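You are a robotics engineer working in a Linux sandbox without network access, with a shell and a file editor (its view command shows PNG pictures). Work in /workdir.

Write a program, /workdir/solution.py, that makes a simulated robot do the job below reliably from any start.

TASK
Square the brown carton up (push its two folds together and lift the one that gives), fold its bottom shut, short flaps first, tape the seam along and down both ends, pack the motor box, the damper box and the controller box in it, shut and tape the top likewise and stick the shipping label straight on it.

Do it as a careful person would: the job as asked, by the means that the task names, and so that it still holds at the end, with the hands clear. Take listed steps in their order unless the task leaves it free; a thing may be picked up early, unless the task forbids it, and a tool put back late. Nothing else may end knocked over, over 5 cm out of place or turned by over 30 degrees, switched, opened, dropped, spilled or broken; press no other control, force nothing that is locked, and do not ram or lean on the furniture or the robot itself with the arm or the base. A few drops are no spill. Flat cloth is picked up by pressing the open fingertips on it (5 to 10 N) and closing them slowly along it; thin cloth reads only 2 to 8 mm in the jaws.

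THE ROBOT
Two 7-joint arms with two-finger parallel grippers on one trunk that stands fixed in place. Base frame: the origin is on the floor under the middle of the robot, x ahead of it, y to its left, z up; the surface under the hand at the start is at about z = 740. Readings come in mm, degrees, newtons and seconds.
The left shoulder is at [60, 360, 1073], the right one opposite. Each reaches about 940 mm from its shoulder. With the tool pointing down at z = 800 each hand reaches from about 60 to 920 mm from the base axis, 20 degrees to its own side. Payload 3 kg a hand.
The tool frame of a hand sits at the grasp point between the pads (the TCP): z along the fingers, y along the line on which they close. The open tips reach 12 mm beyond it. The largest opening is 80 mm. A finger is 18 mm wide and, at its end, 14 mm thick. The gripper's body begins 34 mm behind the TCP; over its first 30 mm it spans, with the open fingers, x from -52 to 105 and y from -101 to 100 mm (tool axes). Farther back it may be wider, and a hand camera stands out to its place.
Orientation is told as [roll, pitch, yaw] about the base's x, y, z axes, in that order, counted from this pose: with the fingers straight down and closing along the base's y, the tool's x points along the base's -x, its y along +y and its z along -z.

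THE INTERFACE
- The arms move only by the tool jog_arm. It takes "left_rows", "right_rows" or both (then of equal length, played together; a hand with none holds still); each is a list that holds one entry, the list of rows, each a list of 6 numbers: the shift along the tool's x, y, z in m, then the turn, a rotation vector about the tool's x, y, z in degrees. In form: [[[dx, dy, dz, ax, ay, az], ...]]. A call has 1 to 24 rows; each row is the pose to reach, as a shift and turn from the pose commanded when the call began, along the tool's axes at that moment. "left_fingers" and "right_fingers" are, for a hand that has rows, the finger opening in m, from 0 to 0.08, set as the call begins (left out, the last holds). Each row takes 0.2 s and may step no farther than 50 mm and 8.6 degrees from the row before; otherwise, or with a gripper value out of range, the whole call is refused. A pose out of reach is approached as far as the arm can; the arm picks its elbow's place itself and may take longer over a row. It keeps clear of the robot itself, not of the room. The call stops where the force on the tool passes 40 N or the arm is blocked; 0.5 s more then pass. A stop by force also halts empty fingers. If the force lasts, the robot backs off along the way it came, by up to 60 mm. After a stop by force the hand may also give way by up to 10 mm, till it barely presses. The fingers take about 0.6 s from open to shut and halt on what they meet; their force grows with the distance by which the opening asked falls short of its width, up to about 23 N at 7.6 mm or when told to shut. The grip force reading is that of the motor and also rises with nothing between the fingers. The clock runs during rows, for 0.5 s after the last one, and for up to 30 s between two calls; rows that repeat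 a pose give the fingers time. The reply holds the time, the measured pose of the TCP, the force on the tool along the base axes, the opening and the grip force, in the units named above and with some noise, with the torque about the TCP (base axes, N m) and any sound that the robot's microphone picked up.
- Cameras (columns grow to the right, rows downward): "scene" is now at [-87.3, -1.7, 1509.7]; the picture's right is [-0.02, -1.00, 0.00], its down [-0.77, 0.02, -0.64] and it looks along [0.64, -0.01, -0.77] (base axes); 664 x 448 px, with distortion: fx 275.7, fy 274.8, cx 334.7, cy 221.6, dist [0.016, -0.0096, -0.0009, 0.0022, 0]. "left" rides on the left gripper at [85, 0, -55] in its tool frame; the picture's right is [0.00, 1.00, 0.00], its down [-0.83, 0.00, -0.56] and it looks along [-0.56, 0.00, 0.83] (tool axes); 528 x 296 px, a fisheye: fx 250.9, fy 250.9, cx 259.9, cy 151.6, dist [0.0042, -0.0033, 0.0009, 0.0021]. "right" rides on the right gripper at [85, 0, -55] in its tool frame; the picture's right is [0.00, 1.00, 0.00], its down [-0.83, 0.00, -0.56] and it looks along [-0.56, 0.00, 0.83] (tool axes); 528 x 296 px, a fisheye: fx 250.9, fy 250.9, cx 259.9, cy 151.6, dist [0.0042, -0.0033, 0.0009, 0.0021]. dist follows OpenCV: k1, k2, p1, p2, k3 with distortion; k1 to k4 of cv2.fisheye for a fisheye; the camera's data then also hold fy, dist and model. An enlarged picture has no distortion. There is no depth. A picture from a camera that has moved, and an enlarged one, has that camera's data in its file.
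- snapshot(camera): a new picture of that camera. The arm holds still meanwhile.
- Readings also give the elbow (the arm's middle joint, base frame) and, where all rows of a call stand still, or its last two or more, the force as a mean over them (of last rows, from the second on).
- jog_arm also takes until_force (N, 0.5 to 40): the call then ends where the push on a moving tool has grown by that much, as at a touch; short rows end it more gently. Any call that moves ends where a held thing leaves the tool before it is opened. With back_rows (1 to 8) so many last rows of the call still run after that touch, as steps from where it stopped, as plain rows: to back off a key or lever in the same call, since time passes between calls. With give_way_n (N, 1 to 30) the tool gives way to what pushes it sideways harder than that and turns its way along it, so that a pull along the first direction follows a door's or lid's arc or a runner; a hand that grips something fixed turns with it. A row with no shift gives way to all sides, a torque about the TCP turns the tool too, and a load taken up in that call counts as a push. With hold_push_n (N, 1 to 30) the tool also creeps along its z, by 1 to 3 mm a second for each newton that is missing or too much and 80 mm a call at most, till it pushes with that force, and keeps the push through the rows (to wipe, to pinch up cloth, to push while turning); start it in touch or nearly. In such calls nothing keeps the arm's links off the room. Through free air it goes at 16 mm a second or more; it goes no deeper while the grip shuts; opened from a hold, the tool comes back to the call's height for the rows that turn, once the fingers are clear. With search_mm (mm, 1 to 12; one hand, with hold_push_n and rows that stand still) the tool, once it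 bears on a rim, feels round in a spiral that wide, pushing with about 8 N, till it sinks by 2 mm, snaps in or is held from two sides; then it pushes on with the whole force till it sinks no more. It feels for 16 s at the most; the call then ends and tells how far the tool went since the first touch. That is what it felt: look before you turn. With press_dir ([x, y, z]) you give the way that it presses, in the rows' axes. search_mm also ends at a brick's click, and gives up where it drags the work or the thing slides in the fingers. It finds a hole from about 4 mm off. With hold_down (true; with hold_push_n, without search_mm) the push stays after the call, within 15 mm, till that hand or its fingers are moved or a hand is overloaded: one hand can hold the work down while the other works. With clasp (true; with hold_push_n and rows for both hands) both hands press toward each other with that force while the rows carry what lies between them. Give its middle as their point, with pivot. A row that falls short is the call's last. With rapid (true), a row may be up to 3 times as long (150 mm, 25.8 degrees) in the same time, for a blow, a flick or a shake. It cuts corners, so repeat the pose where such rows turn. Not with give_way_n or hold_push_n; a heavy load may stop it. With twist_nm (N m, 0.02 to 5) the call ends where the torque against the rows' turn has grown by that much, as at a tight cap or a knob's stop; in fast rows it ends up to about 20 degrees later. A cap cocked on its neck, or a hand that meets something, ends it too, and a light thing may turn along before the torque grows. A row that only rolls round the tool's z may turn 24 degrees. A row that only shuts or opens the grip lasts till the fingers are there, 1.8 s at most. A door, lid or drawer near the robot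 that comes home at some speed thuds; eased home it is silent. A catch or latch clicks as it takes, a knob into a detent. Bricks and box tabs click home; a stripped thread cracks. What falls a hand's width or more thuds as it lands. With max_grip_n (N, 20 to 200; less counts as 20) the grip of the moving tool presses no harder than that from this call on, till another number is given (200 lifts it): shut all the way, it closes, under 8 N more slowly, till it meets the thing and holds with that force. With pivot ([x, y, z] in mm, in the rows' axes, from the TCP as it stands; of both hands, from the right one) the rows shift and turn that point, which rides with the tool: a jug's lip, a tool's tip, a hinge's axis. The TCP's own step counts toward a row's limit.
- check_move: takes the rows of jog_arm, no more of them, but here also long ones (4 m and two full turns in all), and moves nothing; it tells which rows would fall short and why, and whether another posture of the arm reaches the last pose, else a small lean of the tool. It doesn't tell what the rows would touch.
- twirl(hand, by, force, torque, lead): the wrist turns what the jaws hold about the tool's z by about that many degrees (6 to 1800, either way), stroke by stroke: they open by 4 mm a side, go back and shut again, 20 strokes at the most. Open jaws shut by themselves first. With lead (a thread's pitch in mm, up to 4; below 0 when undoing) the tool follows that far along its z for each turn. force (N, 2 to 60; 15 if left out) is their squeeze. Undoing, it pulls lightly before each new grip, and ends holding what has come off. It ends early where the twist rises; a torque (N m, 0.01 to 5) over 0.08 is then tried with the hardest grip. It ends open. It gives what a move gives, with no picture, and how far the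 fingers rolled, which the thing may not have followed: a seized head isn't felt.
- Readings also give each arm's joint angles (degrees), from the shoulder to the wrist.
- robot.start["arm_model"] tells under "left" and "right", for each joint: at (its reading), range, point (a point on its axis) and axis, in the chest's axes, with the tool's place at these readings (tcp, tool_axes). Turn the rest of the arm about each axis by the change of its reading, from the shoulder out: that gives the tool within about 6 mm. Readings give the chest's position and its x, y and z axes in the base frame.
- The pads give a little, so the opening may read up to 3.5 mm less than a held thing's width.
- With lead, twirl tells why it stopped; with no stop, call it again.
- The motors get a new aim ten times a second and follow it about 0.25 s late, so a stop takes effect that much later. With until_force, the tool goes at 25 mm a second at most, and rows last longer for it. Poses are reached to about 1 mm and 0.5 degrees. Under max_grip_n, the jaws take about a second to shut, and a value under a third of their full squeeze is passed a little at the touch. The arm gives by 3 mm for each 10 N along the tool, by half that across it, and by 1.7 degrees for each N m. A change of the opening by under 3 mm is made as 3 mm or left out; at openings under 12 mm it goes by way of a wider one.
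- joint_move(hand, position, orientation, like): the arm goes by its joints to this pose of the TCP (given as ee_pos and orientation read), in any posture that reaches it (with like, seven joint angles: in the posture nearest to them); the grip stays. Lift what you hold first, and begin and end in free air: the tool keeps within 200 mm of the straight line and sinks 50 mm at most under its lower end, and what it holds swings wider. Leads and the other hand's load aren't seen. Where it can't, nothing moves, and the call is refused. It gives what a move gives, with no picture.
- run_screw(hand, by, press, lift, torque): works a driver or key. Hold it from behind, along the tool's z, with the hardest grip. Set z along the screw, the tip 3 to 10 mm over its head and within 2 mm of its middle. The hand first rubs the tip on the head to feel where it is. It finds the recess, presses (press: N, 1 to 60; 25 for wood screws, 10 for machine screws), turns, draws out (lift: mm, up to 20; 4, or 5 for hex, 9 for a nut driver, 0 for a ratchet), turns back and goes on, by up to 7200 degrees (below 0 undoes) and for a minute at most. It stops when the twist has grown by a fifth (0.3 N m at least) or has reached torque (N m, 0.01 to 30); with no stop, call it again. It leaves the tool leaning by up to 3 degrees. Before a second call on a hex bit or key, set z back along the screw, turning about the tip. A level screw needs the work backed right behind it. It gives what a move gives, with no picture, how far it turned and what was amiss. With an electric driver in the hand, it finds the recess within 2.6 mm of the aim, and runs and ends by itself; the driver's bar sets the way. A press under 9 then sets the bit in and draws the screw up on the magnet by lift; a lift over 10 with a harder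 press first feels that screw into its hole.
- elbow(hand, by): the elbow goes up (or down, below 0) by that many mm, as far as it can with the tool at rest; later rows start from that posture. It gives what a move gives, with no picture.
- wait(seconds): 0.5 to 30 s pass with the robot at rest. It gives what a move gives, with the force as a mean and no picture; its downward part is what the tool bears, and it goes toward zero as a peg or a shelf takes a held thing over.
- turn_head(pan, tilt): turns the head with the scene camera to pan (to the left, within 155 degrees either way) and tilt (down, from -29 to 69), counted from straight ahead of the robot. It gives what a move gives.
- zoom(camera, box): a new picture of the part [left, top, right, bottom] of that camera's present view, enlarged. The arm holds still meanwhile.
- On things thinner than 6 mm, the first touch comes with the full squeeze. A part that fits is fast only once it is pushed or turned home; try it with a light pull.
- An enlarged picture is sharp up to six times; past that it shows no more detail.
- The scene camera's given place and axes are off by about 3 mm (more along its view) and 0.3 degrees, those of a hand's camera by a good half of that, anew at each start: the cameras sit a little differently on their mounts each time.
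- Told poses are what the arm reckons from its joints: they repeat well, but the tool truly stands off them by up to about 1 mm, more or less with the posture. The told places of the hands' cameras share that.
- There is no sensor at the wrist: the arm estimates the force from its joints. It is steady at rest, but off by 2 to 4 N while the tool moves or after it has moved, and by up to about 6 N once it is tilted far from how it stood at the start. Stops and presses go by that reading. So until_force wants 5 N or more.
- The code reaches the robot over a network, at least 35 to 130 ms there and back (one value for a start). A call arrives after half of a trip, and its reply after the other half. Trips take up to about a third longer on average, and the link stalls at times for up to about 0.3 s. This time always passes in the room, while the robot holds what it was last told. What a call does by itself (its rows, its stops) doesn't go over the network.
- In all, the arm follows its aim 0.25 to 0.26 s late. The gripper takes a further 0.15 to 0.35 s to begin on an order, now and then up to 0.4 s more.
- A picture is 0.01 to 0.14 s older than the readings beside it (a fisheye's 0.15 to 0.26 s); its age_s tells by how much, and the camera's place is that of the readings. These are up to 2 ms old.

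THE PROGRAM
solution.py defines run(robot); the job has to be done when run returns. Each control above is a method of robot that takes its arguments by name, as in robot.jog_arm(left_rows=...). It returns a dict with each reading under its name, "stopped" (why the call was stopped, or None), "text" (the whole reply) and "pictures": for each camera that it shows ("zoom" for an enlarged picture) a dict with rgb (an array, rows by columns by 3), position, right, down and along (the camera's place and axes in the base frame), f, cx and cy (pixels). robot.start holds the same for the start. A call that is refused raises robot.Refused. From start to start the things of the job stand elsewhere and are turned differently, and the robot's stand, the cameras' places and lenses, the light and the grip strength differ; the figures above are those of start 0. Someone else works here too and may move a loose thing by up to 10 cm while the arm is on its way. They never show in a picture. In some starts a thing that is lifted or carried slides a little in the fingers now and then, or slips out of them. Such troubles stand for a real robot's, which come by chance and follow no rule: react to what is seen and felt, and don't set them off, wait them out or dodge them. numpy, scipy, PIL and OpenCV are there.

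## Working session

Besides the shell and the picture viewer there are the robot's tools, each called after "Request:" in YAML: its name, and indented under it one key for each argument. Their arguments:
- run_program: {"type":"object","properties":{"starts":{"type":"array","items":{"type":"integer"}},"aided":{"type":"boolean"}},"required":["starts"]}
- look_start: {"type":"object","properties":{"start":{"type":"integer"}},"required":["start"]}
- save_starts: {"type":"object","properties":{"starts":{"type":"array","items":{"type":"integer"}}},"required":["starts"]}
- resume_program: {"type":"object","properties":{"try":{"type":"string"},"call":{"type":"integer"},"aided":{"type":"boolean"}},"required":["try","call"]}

Start 0 reads:
clock: 0.0
left_ee_pos: [541.6, 327.9, 1060.8]
left_orientation: [0.0, 0.0, 0.0]
left_wrist_force: [0.0, 0.0, 0.0]
left_moment: [0.0, 0.0, 0.0]
left_grip_width: 80.0
left_grasp_force: 0.0
left_joint angles: [-0.9, -10.4, 4.5, 131.9, 1.0, 58.4, 3.1]
left_elbow: [83.9, 354.2, 1399.1]
right_ee_pos: [522.3, -199.2, 1032.7]
right_orientation: [0.0, 0.0, 0.0]
right_wrist_force: [0.0, 0.0, 0.0]
right_moment: [0.0, 0.0, 0.0]
right_grip_width: 80.0
right_grasp_force: 0.1
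right_joint angles: [13.3, -7.4, 5.8, 133.1, 0.9, 54.3, 18.5]
right_elbow: [97.9, -341.7, 1397.1]
chest position: [-0.1, 0.1, 1072.9]
chest axes: [[1.0, 0.0004, 0.0], [-0.0004, 1.0, 0.0], [0.0, 0.0, 1.0]]
head pan, tilt: [-1.2, 50.3]
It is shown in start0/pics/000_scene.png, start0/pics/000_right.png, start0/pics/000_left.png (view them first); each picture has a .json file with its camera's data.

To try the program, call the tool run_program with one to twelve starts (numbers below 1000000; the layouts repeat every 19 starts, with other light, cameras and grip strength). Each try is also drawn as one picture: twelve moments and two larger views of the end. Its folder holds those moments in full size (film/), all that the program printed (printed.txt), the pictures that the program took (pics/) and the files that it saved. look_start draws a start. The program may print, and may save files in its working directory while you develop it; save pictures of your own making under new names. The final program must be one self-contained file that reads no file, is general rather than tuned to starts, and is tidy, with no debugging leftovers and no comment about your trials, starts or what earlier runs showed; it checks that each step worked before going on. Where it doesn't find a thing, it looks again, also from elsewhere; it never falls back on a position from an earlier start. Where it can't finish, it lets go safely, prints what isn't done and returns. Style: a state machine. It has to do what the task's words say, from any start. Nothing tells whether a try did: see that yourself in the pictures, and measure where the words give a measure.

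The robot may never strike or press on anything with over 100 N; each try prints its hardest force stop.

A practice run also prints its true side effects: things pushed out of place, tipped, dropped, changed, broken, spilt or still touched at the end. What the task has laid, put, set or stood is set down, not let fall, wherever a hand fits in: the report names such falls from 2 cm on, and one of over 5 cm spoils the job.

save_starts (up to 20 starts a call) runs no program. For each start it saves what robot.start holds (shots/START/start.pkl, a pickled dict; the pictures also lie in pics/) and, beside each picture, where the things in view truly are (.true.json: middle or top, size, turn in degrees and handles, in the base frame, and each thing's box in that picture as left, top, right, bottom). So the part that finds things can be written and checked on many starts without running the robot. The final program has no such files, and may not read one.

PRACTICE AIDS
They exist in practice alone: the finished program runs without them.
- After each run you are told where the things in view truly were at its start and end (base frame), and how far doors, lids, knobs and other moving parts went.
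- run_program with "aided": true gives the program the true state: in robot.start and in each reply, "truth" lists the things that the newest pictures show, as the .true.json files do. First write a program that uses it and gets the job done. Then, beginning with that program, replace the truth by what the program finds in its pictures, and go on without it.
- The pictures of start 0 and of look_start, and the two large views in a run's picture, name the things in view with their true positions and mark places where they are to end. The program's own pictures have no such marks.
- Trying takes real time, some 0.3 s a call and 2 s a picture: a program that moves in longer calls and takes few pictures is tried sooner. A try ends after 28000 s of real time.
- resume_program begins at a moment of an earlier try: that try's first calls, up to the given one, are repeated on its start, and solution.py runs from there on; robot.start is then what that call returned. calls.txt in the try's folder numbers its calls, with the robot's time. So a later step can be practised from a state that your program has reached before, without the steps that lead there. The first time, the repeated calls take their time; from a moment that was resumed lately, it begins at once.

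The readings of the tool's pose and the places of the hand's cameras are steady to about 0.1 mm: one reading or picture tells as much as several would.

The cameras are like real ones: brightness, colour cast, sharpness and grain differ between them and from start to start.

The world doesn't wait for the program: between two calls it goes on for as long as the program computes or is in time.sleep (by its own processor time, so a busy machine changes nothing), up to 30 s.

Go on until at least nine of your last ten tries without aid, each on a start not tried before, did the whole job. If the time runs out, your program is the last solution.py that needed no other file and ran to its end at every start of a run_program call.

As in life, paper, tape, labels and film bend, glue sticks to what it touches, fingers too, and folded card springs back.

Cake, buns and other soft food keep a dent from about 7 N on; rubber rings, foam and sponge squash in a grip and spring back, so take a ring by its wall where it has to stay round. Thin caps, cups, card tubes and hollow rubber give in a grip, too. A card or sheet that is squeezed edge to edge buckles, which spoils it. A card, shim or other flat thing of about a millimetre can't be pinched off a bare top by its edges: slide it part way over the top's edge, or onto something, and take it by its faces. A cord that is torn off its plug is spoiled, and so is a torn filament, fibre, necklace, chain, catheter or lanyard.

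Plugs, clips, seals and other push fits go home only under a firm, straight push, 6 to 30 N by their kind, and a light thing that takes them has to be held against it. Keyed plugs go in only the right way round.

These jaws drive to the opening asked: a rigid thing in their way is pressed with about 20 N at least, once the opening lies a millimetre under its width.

```bash
cd /workdir; ls -laR . | head -50; cat start0/pics/*.json; nproc; free -g; python3 -V
```

```text
.:
total 16
drwxr-xr-x  4 agent agent 4096 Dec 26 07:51 .
drwxr-xr-x 22 root  root  4096 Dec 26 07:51 ..
drwxr-xr-x  2 agent agent 4096 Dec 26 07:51 pics
drwxr-xr-x  3 agent agent 4096 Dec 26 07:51 start0

./pics:
total 8
drwxr-xr-x 2 agent agent 4096 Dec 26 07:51 .
drwxr-xr-x 4 agent agent 4096 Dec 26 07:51 ..

./start0:
total 12
drwxr-xr-x 3 agent agent 4096 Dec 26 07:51 .
drwxr-xr-x 4 agent agent 4096 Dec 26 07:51 ..
drwxr-xr-x 2 agent agent 4096 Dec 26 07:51 pics

./start0/pics:
total 936
drwxr-xr-x 2 agent agent   4096 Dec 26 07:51 .
drwxr-xr-x 3 agent agent   4096 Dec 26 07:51 ..
-rw-r--r-- 1 agent agent    268 Jan  1  1970 000_left.json
-rw-r--r-- 1 agent agent 241093 Jan  1  1970 000_left.png
-rw-r--r-- 1 agent agent    270 Jan  1  1970 000_right.json
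-rw-r--r-- 1 agent agent 260076 Jan  1  1970 000_right.png
-rw-r--r-- 1 agent agent    271 Jan  1  1970 000_scene.json
-rw-r--r-- 1 agent agent 434133 Jan  1  1970 000_scene.png
{"position": [456.6, 328.9, 1114.9], "right": [-0.0018, 1.0, 0.0008], "down": [0.8266, 0.001, 0.5627], "along": [0.5627, 0.0017, -0.8266], "f": 250.9, "cx": 259.9, "cy": 151.6, "fy": 250.9, "dist": [0.0042, -0.0033, 0.0009, 0.0021], "model": "fisheye", "age_s": 0.203}{"position": [438.5, -198.8, 1087.8], "right": [-0.0009, 1.0, 0.0009], "down": [0.8269, 0.0003, 0.5623], "along": [0.5623, 0.0013, -0.8269], "f": 250.9, "cx": 259.9, "cy": 151.6, "fy": 250.9, "dist": [0.0042, -0.0033, 0.0009, 0.0021], "model": "fisheye", "age_s": 0.214}{"position": [-87.3, -1.7, 1509.7], "right": [-0.0207, -0.9998, 0.0], "down": [-0.769, 0.016, -0.6391], "along": [0.639, -0.0133, -0.7691], "f": 275.7, "cx": 334.7, "cy": 221.6, "fy": 274.8, "dist": [0.016, -0.0096, -0.0009, 0.0022, 0], "model": "radial", "age_s": 0.038}2
               total        used        free      shared  buff/cache   available
Mem:               3           0           3           0           0           3
Swap:              0           0           0
Python 3.13.15
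```

View /workdir/start0/pics/000_scene.png

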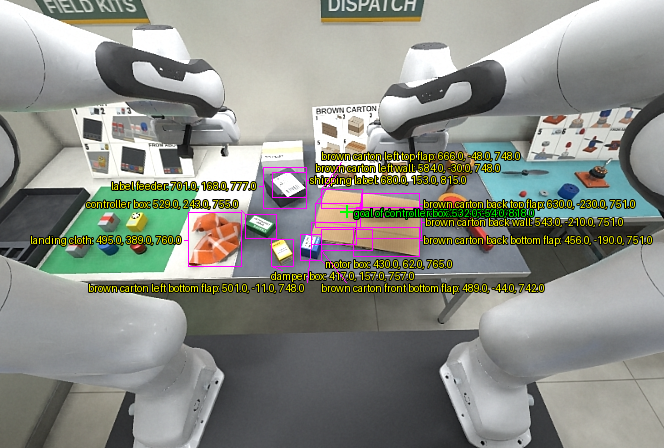

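View /workdir/start0/pics/000_right.png

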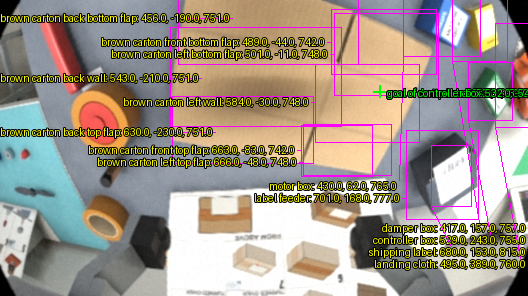

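View /workdir/start0/pics/000_left.png

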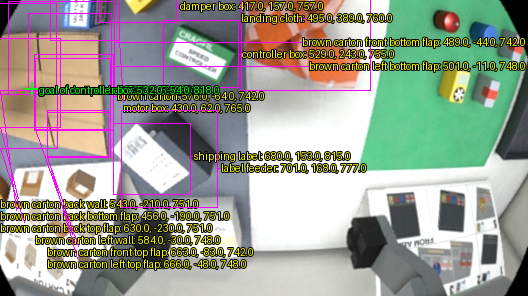

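Request:
save_starts:
  starts: [0,1,2,3,4,5,6,7,8,9,10,11,12,13,14,15,16,17,18]

```text
shots/0: start.pkl, pics/000_scene.true.json, pics/000_right.true.json, pics/000_left.true.json
shots/1: start.pkl, pics/000_scene.true.json, pics/000_right.true.json, pics/000_left.true.json
shots/2: start.pkl, pics/000_scene.true.json, pics/000_right.true.json, pics/000_left.true.json
shots/3: start.pkl, pics/000_scene.true.json, pics/000_right.true.json, pics/000_left.true.json
shots/4: start.pkl, pics/000_scene.true.json, pics/000_right.true.json, pics/000_left.true.json
shots/5: start.pkl, pics/000_scene.true.json, pics/000_right.true.json, pics/000_left.true.json
shots/6: start.pkl, pics/000_scene.true.json, pics/000_right.true.json, pics/000_left.true.json
shots/7: start.pkl, pics/000_scene.true.json, pics/000_right.true.json, pics/000_left.true.json
shots/8: start.pkl, pics/000_scene.true.json, pics/000_right.true.json, pics/000_left.true.json
shots/9: start.pkl, pics/000_scene.true.json, pics/000_right.true.json, pics/000_left.true.json
shots/10: start.pkl, pics/000_scene.true.json, pics/000_right.true.json, pics/000_left.true.json
shots/11: start.pkl, pics/000_scene.true.json, pics/000_right.true.json, pics/000_left.true.json
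shots/12: start.pkl, pics/000_scene.true.json, pics/000_right.true.json, pics/000_left.true.json
shots/13: start.pkl, pics/000_scene.true.json, pics/000_right.true.json, pics/000_left.true.json
shots/14: start.pkl, pics/000_scene.true.json, pics/000_right.true.json, pics/000_left.true.json
shots/15: start.pkl, pics/000_scene.true.json, pics/000_right.true.json, pics/000_left.true.json
shots/16: start.pkl, pics/000_scene.true.json, pics/000_right.true.json, pics/000_left.true.json
shots/17: start.pkl, pics/000_scene.true.json, pics/000_right.true.json, pics/000_left.true.json
shots/18: start.pkl, pics/000_scene.true.json, pics/000_right.true.json, pics/000_left.true.json
```

```bash
cd /workdir; cat > solution.py <<'EOF'
import numpy as np
from PIL import Image
def run(robot):
    print({k:v for k,v in robot.start.items() if k not in ('pictures',)})
    print([m for m in dir(robot) if not m.startswith('_')])
    def z(cam, box, name):
        r = robot.zoom(camera=cam, box=box)
        p = r['pictures']['zoom']
        print(name, p['rgb'].shape, {k:v for k,v in p.items() if k!='rgb'})
        Image.fromarray(p['rgb']).save(name+'.png')
        return r
    r = z('scene',[300,95,400,170],'z_sheet')
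    print(r['text'])
    z('scene',[230,130,530,290],'z_table')
    z('scene',[420,170,520,270],'z_gun')
    z('scene',[240,130,330,220],'z_label')
    z('right',[20,20,180,260],'z_gun_r')
    z('right',[160,180,400,296],'z_sheet_r')
EOF
```

```text
(no output)
```

Request:
run_program:
  starts: [0]
  aided: true

```text
start 0: the program ran to its end; ended at 1 s after 6 calls; force stops 0; side effects: none; picture: runs/002_start0/film.png
truly, at the start (base frame, mm): brown carton middle [576.0, -64.0, 742.0], turned -103.0 degrees; motor box middle [430.0, 62.0, 765.0], turned 165.0 degrees; brown carton inside top [532.0, -54.0, 818.0], turned -103.0 degrees; damper box middle [417.0, 157.0, 757.0], turned -59.0 degrees; controller box middle [529.0, 243.0, 755.0], turned 60.0 degrees; shipping label middle [680.0, 153.0, 815.0], turned -53.0 degrees; brown carton back wall middle [543.0, -210.0, 751.0], turned to 178.0 degrees (shut 90.0, open 0.0); brown carton back bottom flap middle [456.0, -190.0, 751.0], turned to 0.0 degrees (shut 90.0, open 0.0); brown carton back top flap middle [630.0, -230.0, 751.0], turned to 0.0 degrees (shut 90.0, open 0.0); landing cloth middle [495.0, 389.0, 760.0], its own corners [[521.0, 489.0, 741.0], [556.0, 410.0, 756.0], [526.0, 338.0, 782.0], [378.0, 426.0, 741.0]], 23% lying open; brown carton front bottom flap middle [489.0, -44.0, 742.0], turned to 0.0 degrees (shut 90.0, open 0.0); brown carton left wall middle [584.0, -30.0, 748.0], turned to 2.0 degrees (shut 90.0, open 0.0); brown carton left bottom flap middle [501.0, -11.0, 748.0], turned to 0.0 degrees (shut 90.0, open 0.0); brown carton front top flap middle [663.0, -83.0, 742.0], turned to 0.0 degrees (shut 90.0, open 0.0); brown carton left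 top flap middle [666.0, -48.0, 748.0], turned to 0.0 degrees (shut 90.0, open 0.0); label feeder middle [701.0, 168.0, 777.0], turned -53.0 degrees
truly, at the end (base frame, mm): brown carton middle [576.0, -64.0, 742.0], turned -103.0 degrees; motor box middle [430.0, 62.0, 765.0], turned 165.0 degrees; brown carton inside top [532.0, -54.0, 818.0], turned -103.0 degrees; damper box middle [417.0, 157.0, 757.0], turned -59.0 degrees; controller box middle [529.0, 243.0, 755.0], turned 60.0 degrees; shipping label middle [680.0, 153.0, 815.0], turned -53.0 degrees; brown carton back wall middle [543.0, -210.0, 751.0], turned to 178.0 degrees (shut 90.0, open 0.0); brown carton back bottom flap middle [456.0, -190.0, 751.0], turned to 0.0 degrees (shut 90.0, open 0.0); brown carton back top flap middle [630.0, -230.0, 751.0], turned to 0.0 degrees (shut 90.0, open 0.0); landing cloth middle [495.0, 389.0, 760.0], its own corners [[521.0, 489.0, 741.0], [556.0, 410.0, 756.0], [526.0, 338.0, 782.0], [378.0, 426.0, 741.0]], 23% lying open; brown carton front bottom flap middle [489.0, -44.0, 742.0], turned to 0.0 degrees (shut 90.0, open 0.0); brown carton left wall middle [584.0, -30.0, 748.0], turned to 2.0 degrees (shut 90.0, open 0.0); brown carton left bottom flap middle [501.0, -11.0, 748.0], turned to 0.0 degrees (shut 90.0, open 0.0); brown carton front top flap middle [663.0, -83.0, 742.0], turned to 0.0 degrees (shut 90.0, open 0.0); brown carton left top flap middle [666.0, -48.0, 748.0], turned to 0.0 degrees (shut 90.0, open 0.0); label feeder middle [701.0, 168.0, 777.0], turned -53.0 degrees
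truly, parts that move: brown carton back wall turns from 90 (shut) to 0 (open) degrees: 178 at the start, 178 to 178 on the way, 178 at the end; brown carton back bottom flap turns from 90 (shut) to 0 (open) degrees: 0 at the start, 0 to 0 on the way, 0 at the end; brown carton back top flap turns from 90 (shut) to 0 (open) degrees: 0 at the start, 0 to 0 on the way, 0 at the end; brown carton front bottom flap turns from 90 (shut) to 0 (open) degrees: 0 at the start, 0 to 0 on the way, 0 at the end; brown carton left wall turns from 90 (shut) to 0 (open) degrees: 2 at the start, 2 to 2 on the way, 2 at the end; brown carton left bottom flap turns from 90 (shut) to 0 (open) degrees: 0 at the start, 0 to 0 on the way, 0 at the end; brown carton front top flap turns from 90 (shut) to 0 (open) degrees: 0 at the start, 0 to 0 on the way, 0 at the end; brown carton left top flap turns from 90 (shut) to 0 (open) degrees: 0 at the start, 0 to 0 on the way, 0 at the end
False, False, False, False, False, False, False], 'tcp': [541.7, 327.7, -12.3], 'tool_axes': [[-1.0, -0.0004, -0.0001], [-0.0004, 1.0, 0.0001], [0.0001, 0.0001, -1.0]]}, 'right': {'at': [13.29, -7.36, 5.76, 133.06, 0.92, 54.3, 18.47], 'range': [[-164.0, 164.0], [-99.0, 99.0], [-164.0, 164.0], [6.0, 174.0], [-164.0, 164.0], [-33.0, 179.0], [-209.0, 119.0]], 'point': [[60.0, -360.0, 0.0], [60.0, -360.0, 0.0], [20.6, -369.3, 313.4], [97.9, -342.5, 323.9], [438.8, -227.2, 166.6], [438.8, -227.2, 166.6], [522.3, -199.4, 59.6]], 'axis': [[0.0, 0.0, 1.0], [-0.2299, 0.9732, 0.0], [-0.1247, -0.0295, 0.9918], [-0.3257, 0.9454, -0.0129], [0.77, 0.2573, -0.5839], [-0.3168, 0.9485, 0.0001], [-0.0005, 0.0, -1.0]], 'slides': [False, False, False, False, False, False, False], 'tcp': [522.2, -199.4, -40.4], 'tool_axes': [[-1.0,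 0.0001, 0.0005], [0.0001, 1.0, 0.0], [-0.0005, 0.0, -1.0]]}}}
['Refused', 'start']
z_sheet (447, 664, 3) {'position': array([ -87.3,   -1.6, 1509.7]), 'right': array([-0.0211, -0.9998,  0.    ]), 'down': array([-0.7689,  0.0162, -0.6391]), 'along': array([ 0.639 , -0.0135, -0.7691]), 'f': 1644.4, 'cx': 241.4, 'cy': 754.3, 'age_s': 0.022}
5.96 times; it has an f, cx and cy of its own
z_table (447, 664, 3) {'position': array([ -87.3,   -1.6, 1509.7]), 'right': array([-0.0212, -0.9998,  0.    ]), 'down': array([-0.7689,  0.0163, -0.6391]), 'along': array([ 0.639 , -0.0135, -0.7691]), 'f': 614.4, 'cx': 233.2, 'cy': 249.1, 'age_s': 0.019}
z_gun (447, 664, 3) {'position': array([ -87.3,   -1.6, 1509.7]), 'right': array([-0.0211, -0.9998,  0.    ]), 'down': array([-0.769 ,  0.0163, -0.6391]), 'along': array([ 0.639 , -0.0135, -0.7691]), 'f': 1231.6, 'cx': -267.7, 'cy': 230.2, 'age_s': 0.039}
z_label (447, 664, 3) {'position': array([ -87.3,   -1.6, 1509.7]), 'right': array([-0.0211, -0.9998,  0.    ]), 'down': array([-0.769 ,  0.0163, -0.6391]), 'along': array([ 0.639 , -0.0135, -0.7691]), 'f': 1368.1, 'cx': 578.7, 'cy': 454.6, 'age_s': 0.027}
z_gun_r (528, 528, 3) {'position': array([ 438.5, -198.8, 1087.8]), 'right': array([-9.e-04,  1.e+00,  9.e-04]), 'down': array([8.269e-01, 3.000e-04, 5.623e-01]), 'along': array([ 0.5623,  0.0013, -0.8269]), 'f': 326.4, 'cx': 588.2, 'cy': 296.6, 'age_s': 0.2}
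z_sheet_r (528, 528, 3) {'position': array([ 438.6, -198.8, 1087.8]), 'right': array([-9.e-04,  1.e+00,  9.e-04]), 'down': array([8.269e-01, 2.000e-04, 5.622e-01]), 'along': array([ 0.5622,  0.0012, -0.8269]), 'f': 441.7, 'cx': 210.9, 'cy': 75.3, 'age_s': 0.23}
```

```bash
cd /workdir; ls -R runs | head -40; cat runs/002_start0/printed.txt | head -c 5000; cat shots/0/pics/000_scene.true.json
```

```text
runs:
002_start0

runs/002_start0:
calls.txt
film
film.png
pics
printed.txt
solution.py
z_gun.png
z_gun_r.png
z_label.png
z_sheet.png
z_sheet_r.png
z_table.png

runs/002_start0/film:
00_0s.png
01_0s.png
02_0s.png
03_0s.png
04_0s.png
05_0s.png
06_1s.png
07_1s.png
08_1s.png
09_1s.png
10_1s.png
11_1s.png

runs/002_start0/pics:
000_left.json
000_left.png
000_right.json
000_right.png
000_scene.json
000_scene.png
001_zoom.json
001_zoom.png
{'stopped': None, 'text': 'clock: 0.0\nleft_ee_pos: [541.6, 327.9, 1060.8]\nleft_orientation: [0.0, 0.0, 0.0]\nleft_wrist_force: [0.0, 0.0, 0.0]\nleft_moment: [0.0, 0.0, 0.0]\nleft_grip_width: 80.0\nleft_grasp_force: 0.0\nleft_joint angles: [-0.9, -10.4, 4.5, 131.9, 1.0, 58.4, 3.1]\nleft_elbow: [83.9, 354.2, 1399.1]\nright_ee_pos: [522.3, -199.2, 1032.7]\nright_orientation: [0.0, 0.0, 0.0]\nright_wrist_force: [0.0, 0.0, 0.0]\nright_moment: [0.0, 0.0, 0.0]\nright_grip_width: 80.0\nright_grasp_force: 0.1\nright_joint angles: [13.3, -7.4, 5.8, 133.1, 0.9, 54.3, 18.5]\nright_elbow: [97.9, -341.7, 1397.1]\nchest position: [-0.1, 0.1, 1072.9]\nchest axes: [[1.0, 0.0004, 0.0], [-0.0004, 1.0, 0.0], [0.0, 0.0, 1.0]]\nhead pan, tilt: [-1.2, 50.3]', 'clock': 0.0, 'left_ee_pos': [541.6, 327.9, 1060.8], 'left_orientation': [0.0, 0.0, 0.0], 'left_wrist_force': [0.0, 0.0, 0.0], 'left_moment': [0.0, 0.0, 0.0], 'left_grip_width': 80.0, 'left_grasp_force': 0.0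, 'left_joint angles': [-0.9, -10.4, 4.5, 131.9, 1.0, 58.4, 3.1], 'left_elbow': [83.9, 354.2, 1399.1], 'right_ee_pos': [522.3, -199.2, 1032.7], 'right_orientation': [0.0, 0.0, 0.0], 'right_wrist_force': [0.0, 0.0, 0.0], 'right_moment': [0.0, 0.0, 0.0], 'right_grip_width': 80.0, 'right_grasp_force': 0.1, 'right_joint angles': [13.3, -7.4, 5.8, 133.1, 0.9, 54.3, 18.5], 'right_elbow': [97.9, -341.7, 1397.1], 'chest position': [-0.1, 0.1, 1072.9], 'chest axes': [[1.0, 0.0004, 0.0], [-0.0004, 1.0, 0.0], [0.0, 0.0, 1.0]], 'head pan, tilt': [-1.2, 50.3], 'truth': [{'name': 'brown carton', 'centre': [576.0, -64.0, 742.0], 'size': [220.0, 101.0, 4.0], 'yaw': -103.0, 'tilt': 0, 'foot_top_z': [740.0, 743.0]}, {'name': 'motor box', 'centre': [430.0, 62.0, 765.0], 'size': [56.0, 56.0, 50.0], 'yaw': 165.0, 'tilt': 0, 'foot_top_z': [740.0, 790.0]}, {'name': 'brown carton inside', 'top': [532.0, -54.0, 818.0], 'size': [208.0, 138.0], 'yaw': -103.0}, {'name': 'damper box', 'centre': [417.0, 157.0, 757.0], 'size': [45.0, 70.0, 35.0], 'yaw': -59.0, 'tilt': 0, 'foot_top_z': [740.0, 775.0]}, {'name': 'controller box', 'centre': [529.0, 243.0, 755.0], 'size': [90.0, 52.0, 30.0], 'yaw': 60.0, 'tilt': 0, 'foot_top_z': [740.0, 770.0]}, {'name': 'shipping label', 'centre': [680.0, 153.0, 815.0], 'size': [76.0, 114.0, 0.0], 'yaw': -53.0, 'tilt': 0, 'foot_top_z': [814.0, 816.0]}, {'name': 'brown carton back wall', 'centre': [543.0, -210.0, 751.0], 'moves': 'turns', 'axis': [-0.98, 0.22, 0.0], 'pivot': [519.0, -317.0, 749.0], 'now': 178.0, 'shut_open': [90.0, 0.0]}, {'name': 'brown carton back bottom flap', 'centre': [456.0, -190.0, 751.0], 'handles': [[419.0, -219.0, 751.0]], 'moves': 'turns', 'axis': [-0.22, -0.98, 0.0], 'pivot': [493.0, -199.0, 751.0], 'now': 0.0, 'shut_open': [90.0, 0.0]}, {'name':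 'brown carton back top flap', 'centre': [630.0, -230.0, 751.0], 'handles': [[659.0, -236.0, 751.0]], 'moves': 'turns', 'axis': [0.22, 0.98, 0.0], 'pivot': [592.0, -221.0, 751.0], 'now': 0.0, 'shut_open': [90.0, 0.0]}, {'name': 'landing cloth', 'centre': [495.0, 389.0, 760.0], 'corners': [[381.0, 452.0, 753.0], [431.0, 314.0, 758.0], [543.0, 324.0, 760.0], [579.0, 479.0, 753.0]], 'top_z': 797.0, 'own_corners': [[521.0, 489.0, 741.0], [556.0, 410.0, 756.0], [526.0, 338.0, 782.0], [378.0, 426.0, 741.0]], 'lies_open': 0.23}, {'name': 'brown carton front bottom flap', 'centre': [489.0, -44.0, 742.0], 'handles': [[468.0, -3.0, 742.0]], 'moves': 'turns', 'axis': [0.22, 0.98, 0.0], 'pivot': [526.0, -53.0, 742.0], 'now': 0.0, 'shut_open': [90.0, 0.0]}, {'name': 'brown carton left wall', 'centre': [584.0, -30.0, 748.0], 'moves': 'turns', 'axis': [-0.98, 0.22, 0.0], 'pivot': [567.0, -103.0, 749.0], 'now': 2.0, 'shut_open': [90.0, 0.0]}, {'name': 'brown carton left bottom flap', 'centre': [501.0, -11.0, 748.0], 'handles': [[466.0, -28.0, 749.0]], 'moves': 'turns', 'axis': [-0.22, -0.97, 0.03], 'pivot': [538.0, -19.0, 748.0], 'now': 0.0, 'shut_open': [90.0, 0.0]}, {'name': 'brown carton front top flap', 'centre': [663.0, -83.0, 742.0], 'handles': [[692.0, -90.0, 742.0]], 'moves': 'turns', 'axis': [-0.22, -0.98, 0.0], 'pivot': [625.0, -75.0, 742.0], 'now': 0.0, 'shut_open': [90.0, 0.0]}, {'name': 'brown carton left top flap', 'centre': [666.0, -48.0, 748.0], 'handles': [[696.0, -55.0, 748.0]], 'moves': 'turns', 'axis': [0.22, 0.97, -0.03], 'pivot': [629.0, -40.0, 748.0], 'now': 0.0, 'shut_open': [90.0, 0.0]}, {'name': 'label feeder', 'centre': [701.0, 168.0, 777.0], 'size': [120.0, 118.0, 75.0], 'yaw': -53.0, 'tilt': 0, 'foot_top_z': [740.0, 815.0]}], 'arm_model': {'left': {'at': [-0.87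, -10.37, 4.54, 131.94, 0.95, 58.39, 3.12], 'range': [[-164.0, 164.0], [-99.0, 99.0], [-164.0, 164.0], [6.0, 174.0], [-164.0, 164.0], [-33.0, 179.0], [-209.0, 119.0]], 'point': [[60.0, 360.0, 0.0], [60.0, 360.0, 0.0], [3.2, 359.1, 310.8], [84.1, 353.8, 325.6], [453.8, 332.5, 194.7], [453.8, 332.5, 194.7], [541.7, 327.7, 87.7]], 'axis': [[0.0, 0.0, -1.0], [-0.0151, 0.9999, 0.0], [0.1799, 0.0027, -0.9837], [0.0627, 0.9979, 0.0142], [-{"time_s": 0.0, "things": [{"name": "brown carton", "centre": [576.0, -64.0, 742.0], "size": [220.0, 101.0, 4.0], "yaw": -103.0, "tilt": 0, "foot_top_z": [740.0, 743.0]}, {"name": "motor box", "centre": [430.0, 62.0, 765.0], "size": [56.0, 56.0, 50.0], "yaw": 165.0, "tilt": 0, "foot_top_z": [740.0, 790.0], "box": [300, 234, 321, 260]}, {"name": "brown carton inside", "top": [532.0, -54.0, 818.0], "size": [208.0, 138.0], "yaw": -103.0}, {"name": "damper box", "centre": [417.0, 157.0, 757.0], "size": [45.0, 70.0, 35.0], "yaw": -59.0, "tilt": 0, "foot_top_z": [740.0, 775.0], "box": [271, 239, 293, 266]}, {"name": "controller box", "centre": [529.0, 243.0, 755.0], "size": [90.0, 52.0, 30.0], "yaw": 60.0, "tilt": 0, "foot_top_z": [740.0, 770.0], "box": [245, 214, 276, 238]}, {"name": "shipping label", "centre": [680.0, 153.0, 815.0], "size": [76.0, 114.0, 0.0], "yaw": -53.0, "tilt": 0, "foot_top_z": [814.0, 816.0], "box": [272, 172, 306, 197]}, {"name": "brown carton back wall", "centre": [543.0, -210.0, 751.0], "moves": "turns", "axis": [-0.98, 0.22, 0.0], "pivot": [519.0, -317.0, 749.0], "now": 178.0, "shut_open": [90.0, 0.0], "box": [356, 207, 421, 238]}, {"name": "brown carton back bottom flap", "centre": [456.0, -190.0, 751.0], "handles": [[419.0, -219.0, 751.0]], "moves": "turns", "axis": [-0.22, -0.98, 0.0], "pivot": [493.0, -199.0, 751.0],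 "now": 0.0, "shut_open": [90.0, 0.0], "box": [353, 227, 419, 256]}, {"name": "brown carton back top flap", "centre": [630.0, -230.0, 751.0], "handles": [[659.0, -236.0, 751.0]], "moves": "turns", "axis": [0.22, 0.98, 0.0], "pivot": [592.0, -221.0, 751.0], "now": 0.0, "shut_open": [90.0, 0.0], "box": [361, 193, 419, 216]}, {"name": "landing cloth", "centre": [495.0, 389.0, 760.0], "corners": [[381.0, 452.0, 753.0], [431.0, 314.0, 758.0], [543.0, 324.0, 760.0], [579.0, 479.0, 753.0]], "top_z": 797.0, "own_corners": [[521.0, 489.0, 741.0], [556.0, 410.0, 756.0], [526.0, 338.0, 782.0], [378.0, 426.0, 741.0]], "lies_open": 0.23, "box": [188, 212, 241, 266]}, {"name": "brown carton front bottom flap", "centre": [489.0, -44.0, 742.0], "handles": [[468.0, -3.0, 742.0]], "moves": "turns", "axis": [0.22, 0.98, 0.0], "pivot": [526.0, -53.0, 742.0], "now": 0.0, "shut_open": [90.0, 0.0], "box": [321, 229, 372, 250]}, {"name": "brown carton left wall", "centre": [584.0, -30.0, 748.0], "moves": "turns", "axis": [-0.98, 0.22, 0.0], "pivot": [567.0, -103.0, 749.0], "now": 2.0, "shut_open": [90.0, 0.0], "box": [315, 203, 360, 227]}, {"name": "brown carton left bottom flap", "centre": [501.0, -11.0, 748.0], "handles": [[466.0, -28.0, 749.0]], "moves": "turns", "axis": [-0.22, -0.97, 0.03], "pivot": [538.0, -19.0, 748.0], "now": 0.0, "shut_open": [90.0, 0.0], "box": [311, 222, 356, 244]}, {"name": "brown carton front top flap", "centre": [663.0, -83.0, 742.0], "handles": [[692.0, -90.0, 742.0]], "moves": "turns", "axis": [-0.22, -0.98, 0.0], "pivot": [625.0, -75.0, 742.0], "now": 0.0, "shut_open": [90.0, 0.0]}, {"name": "brown carton left top flap", "centre": [666.0, -48.0, 748.0], "handles": [[696.0, -55.0, 748.0]], "moves": "turns", "axis": [0.22, 0.97, -0.03], "pivot": [629.0, -40.0, 748.0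], "now": 0.0, "shut_open": [90.0, 0.0], "box": [321, 189, 362, 208]}, {"name": "label feeder", "centre": [701.0, 168.0, 777.0], "size": [120.0, 118.0, 75.0], "yaw": -53.0, "tilt": 0, "foot_top_z": [740.0, 815.0], "box": [263, 167, 306, 208]}]}
```

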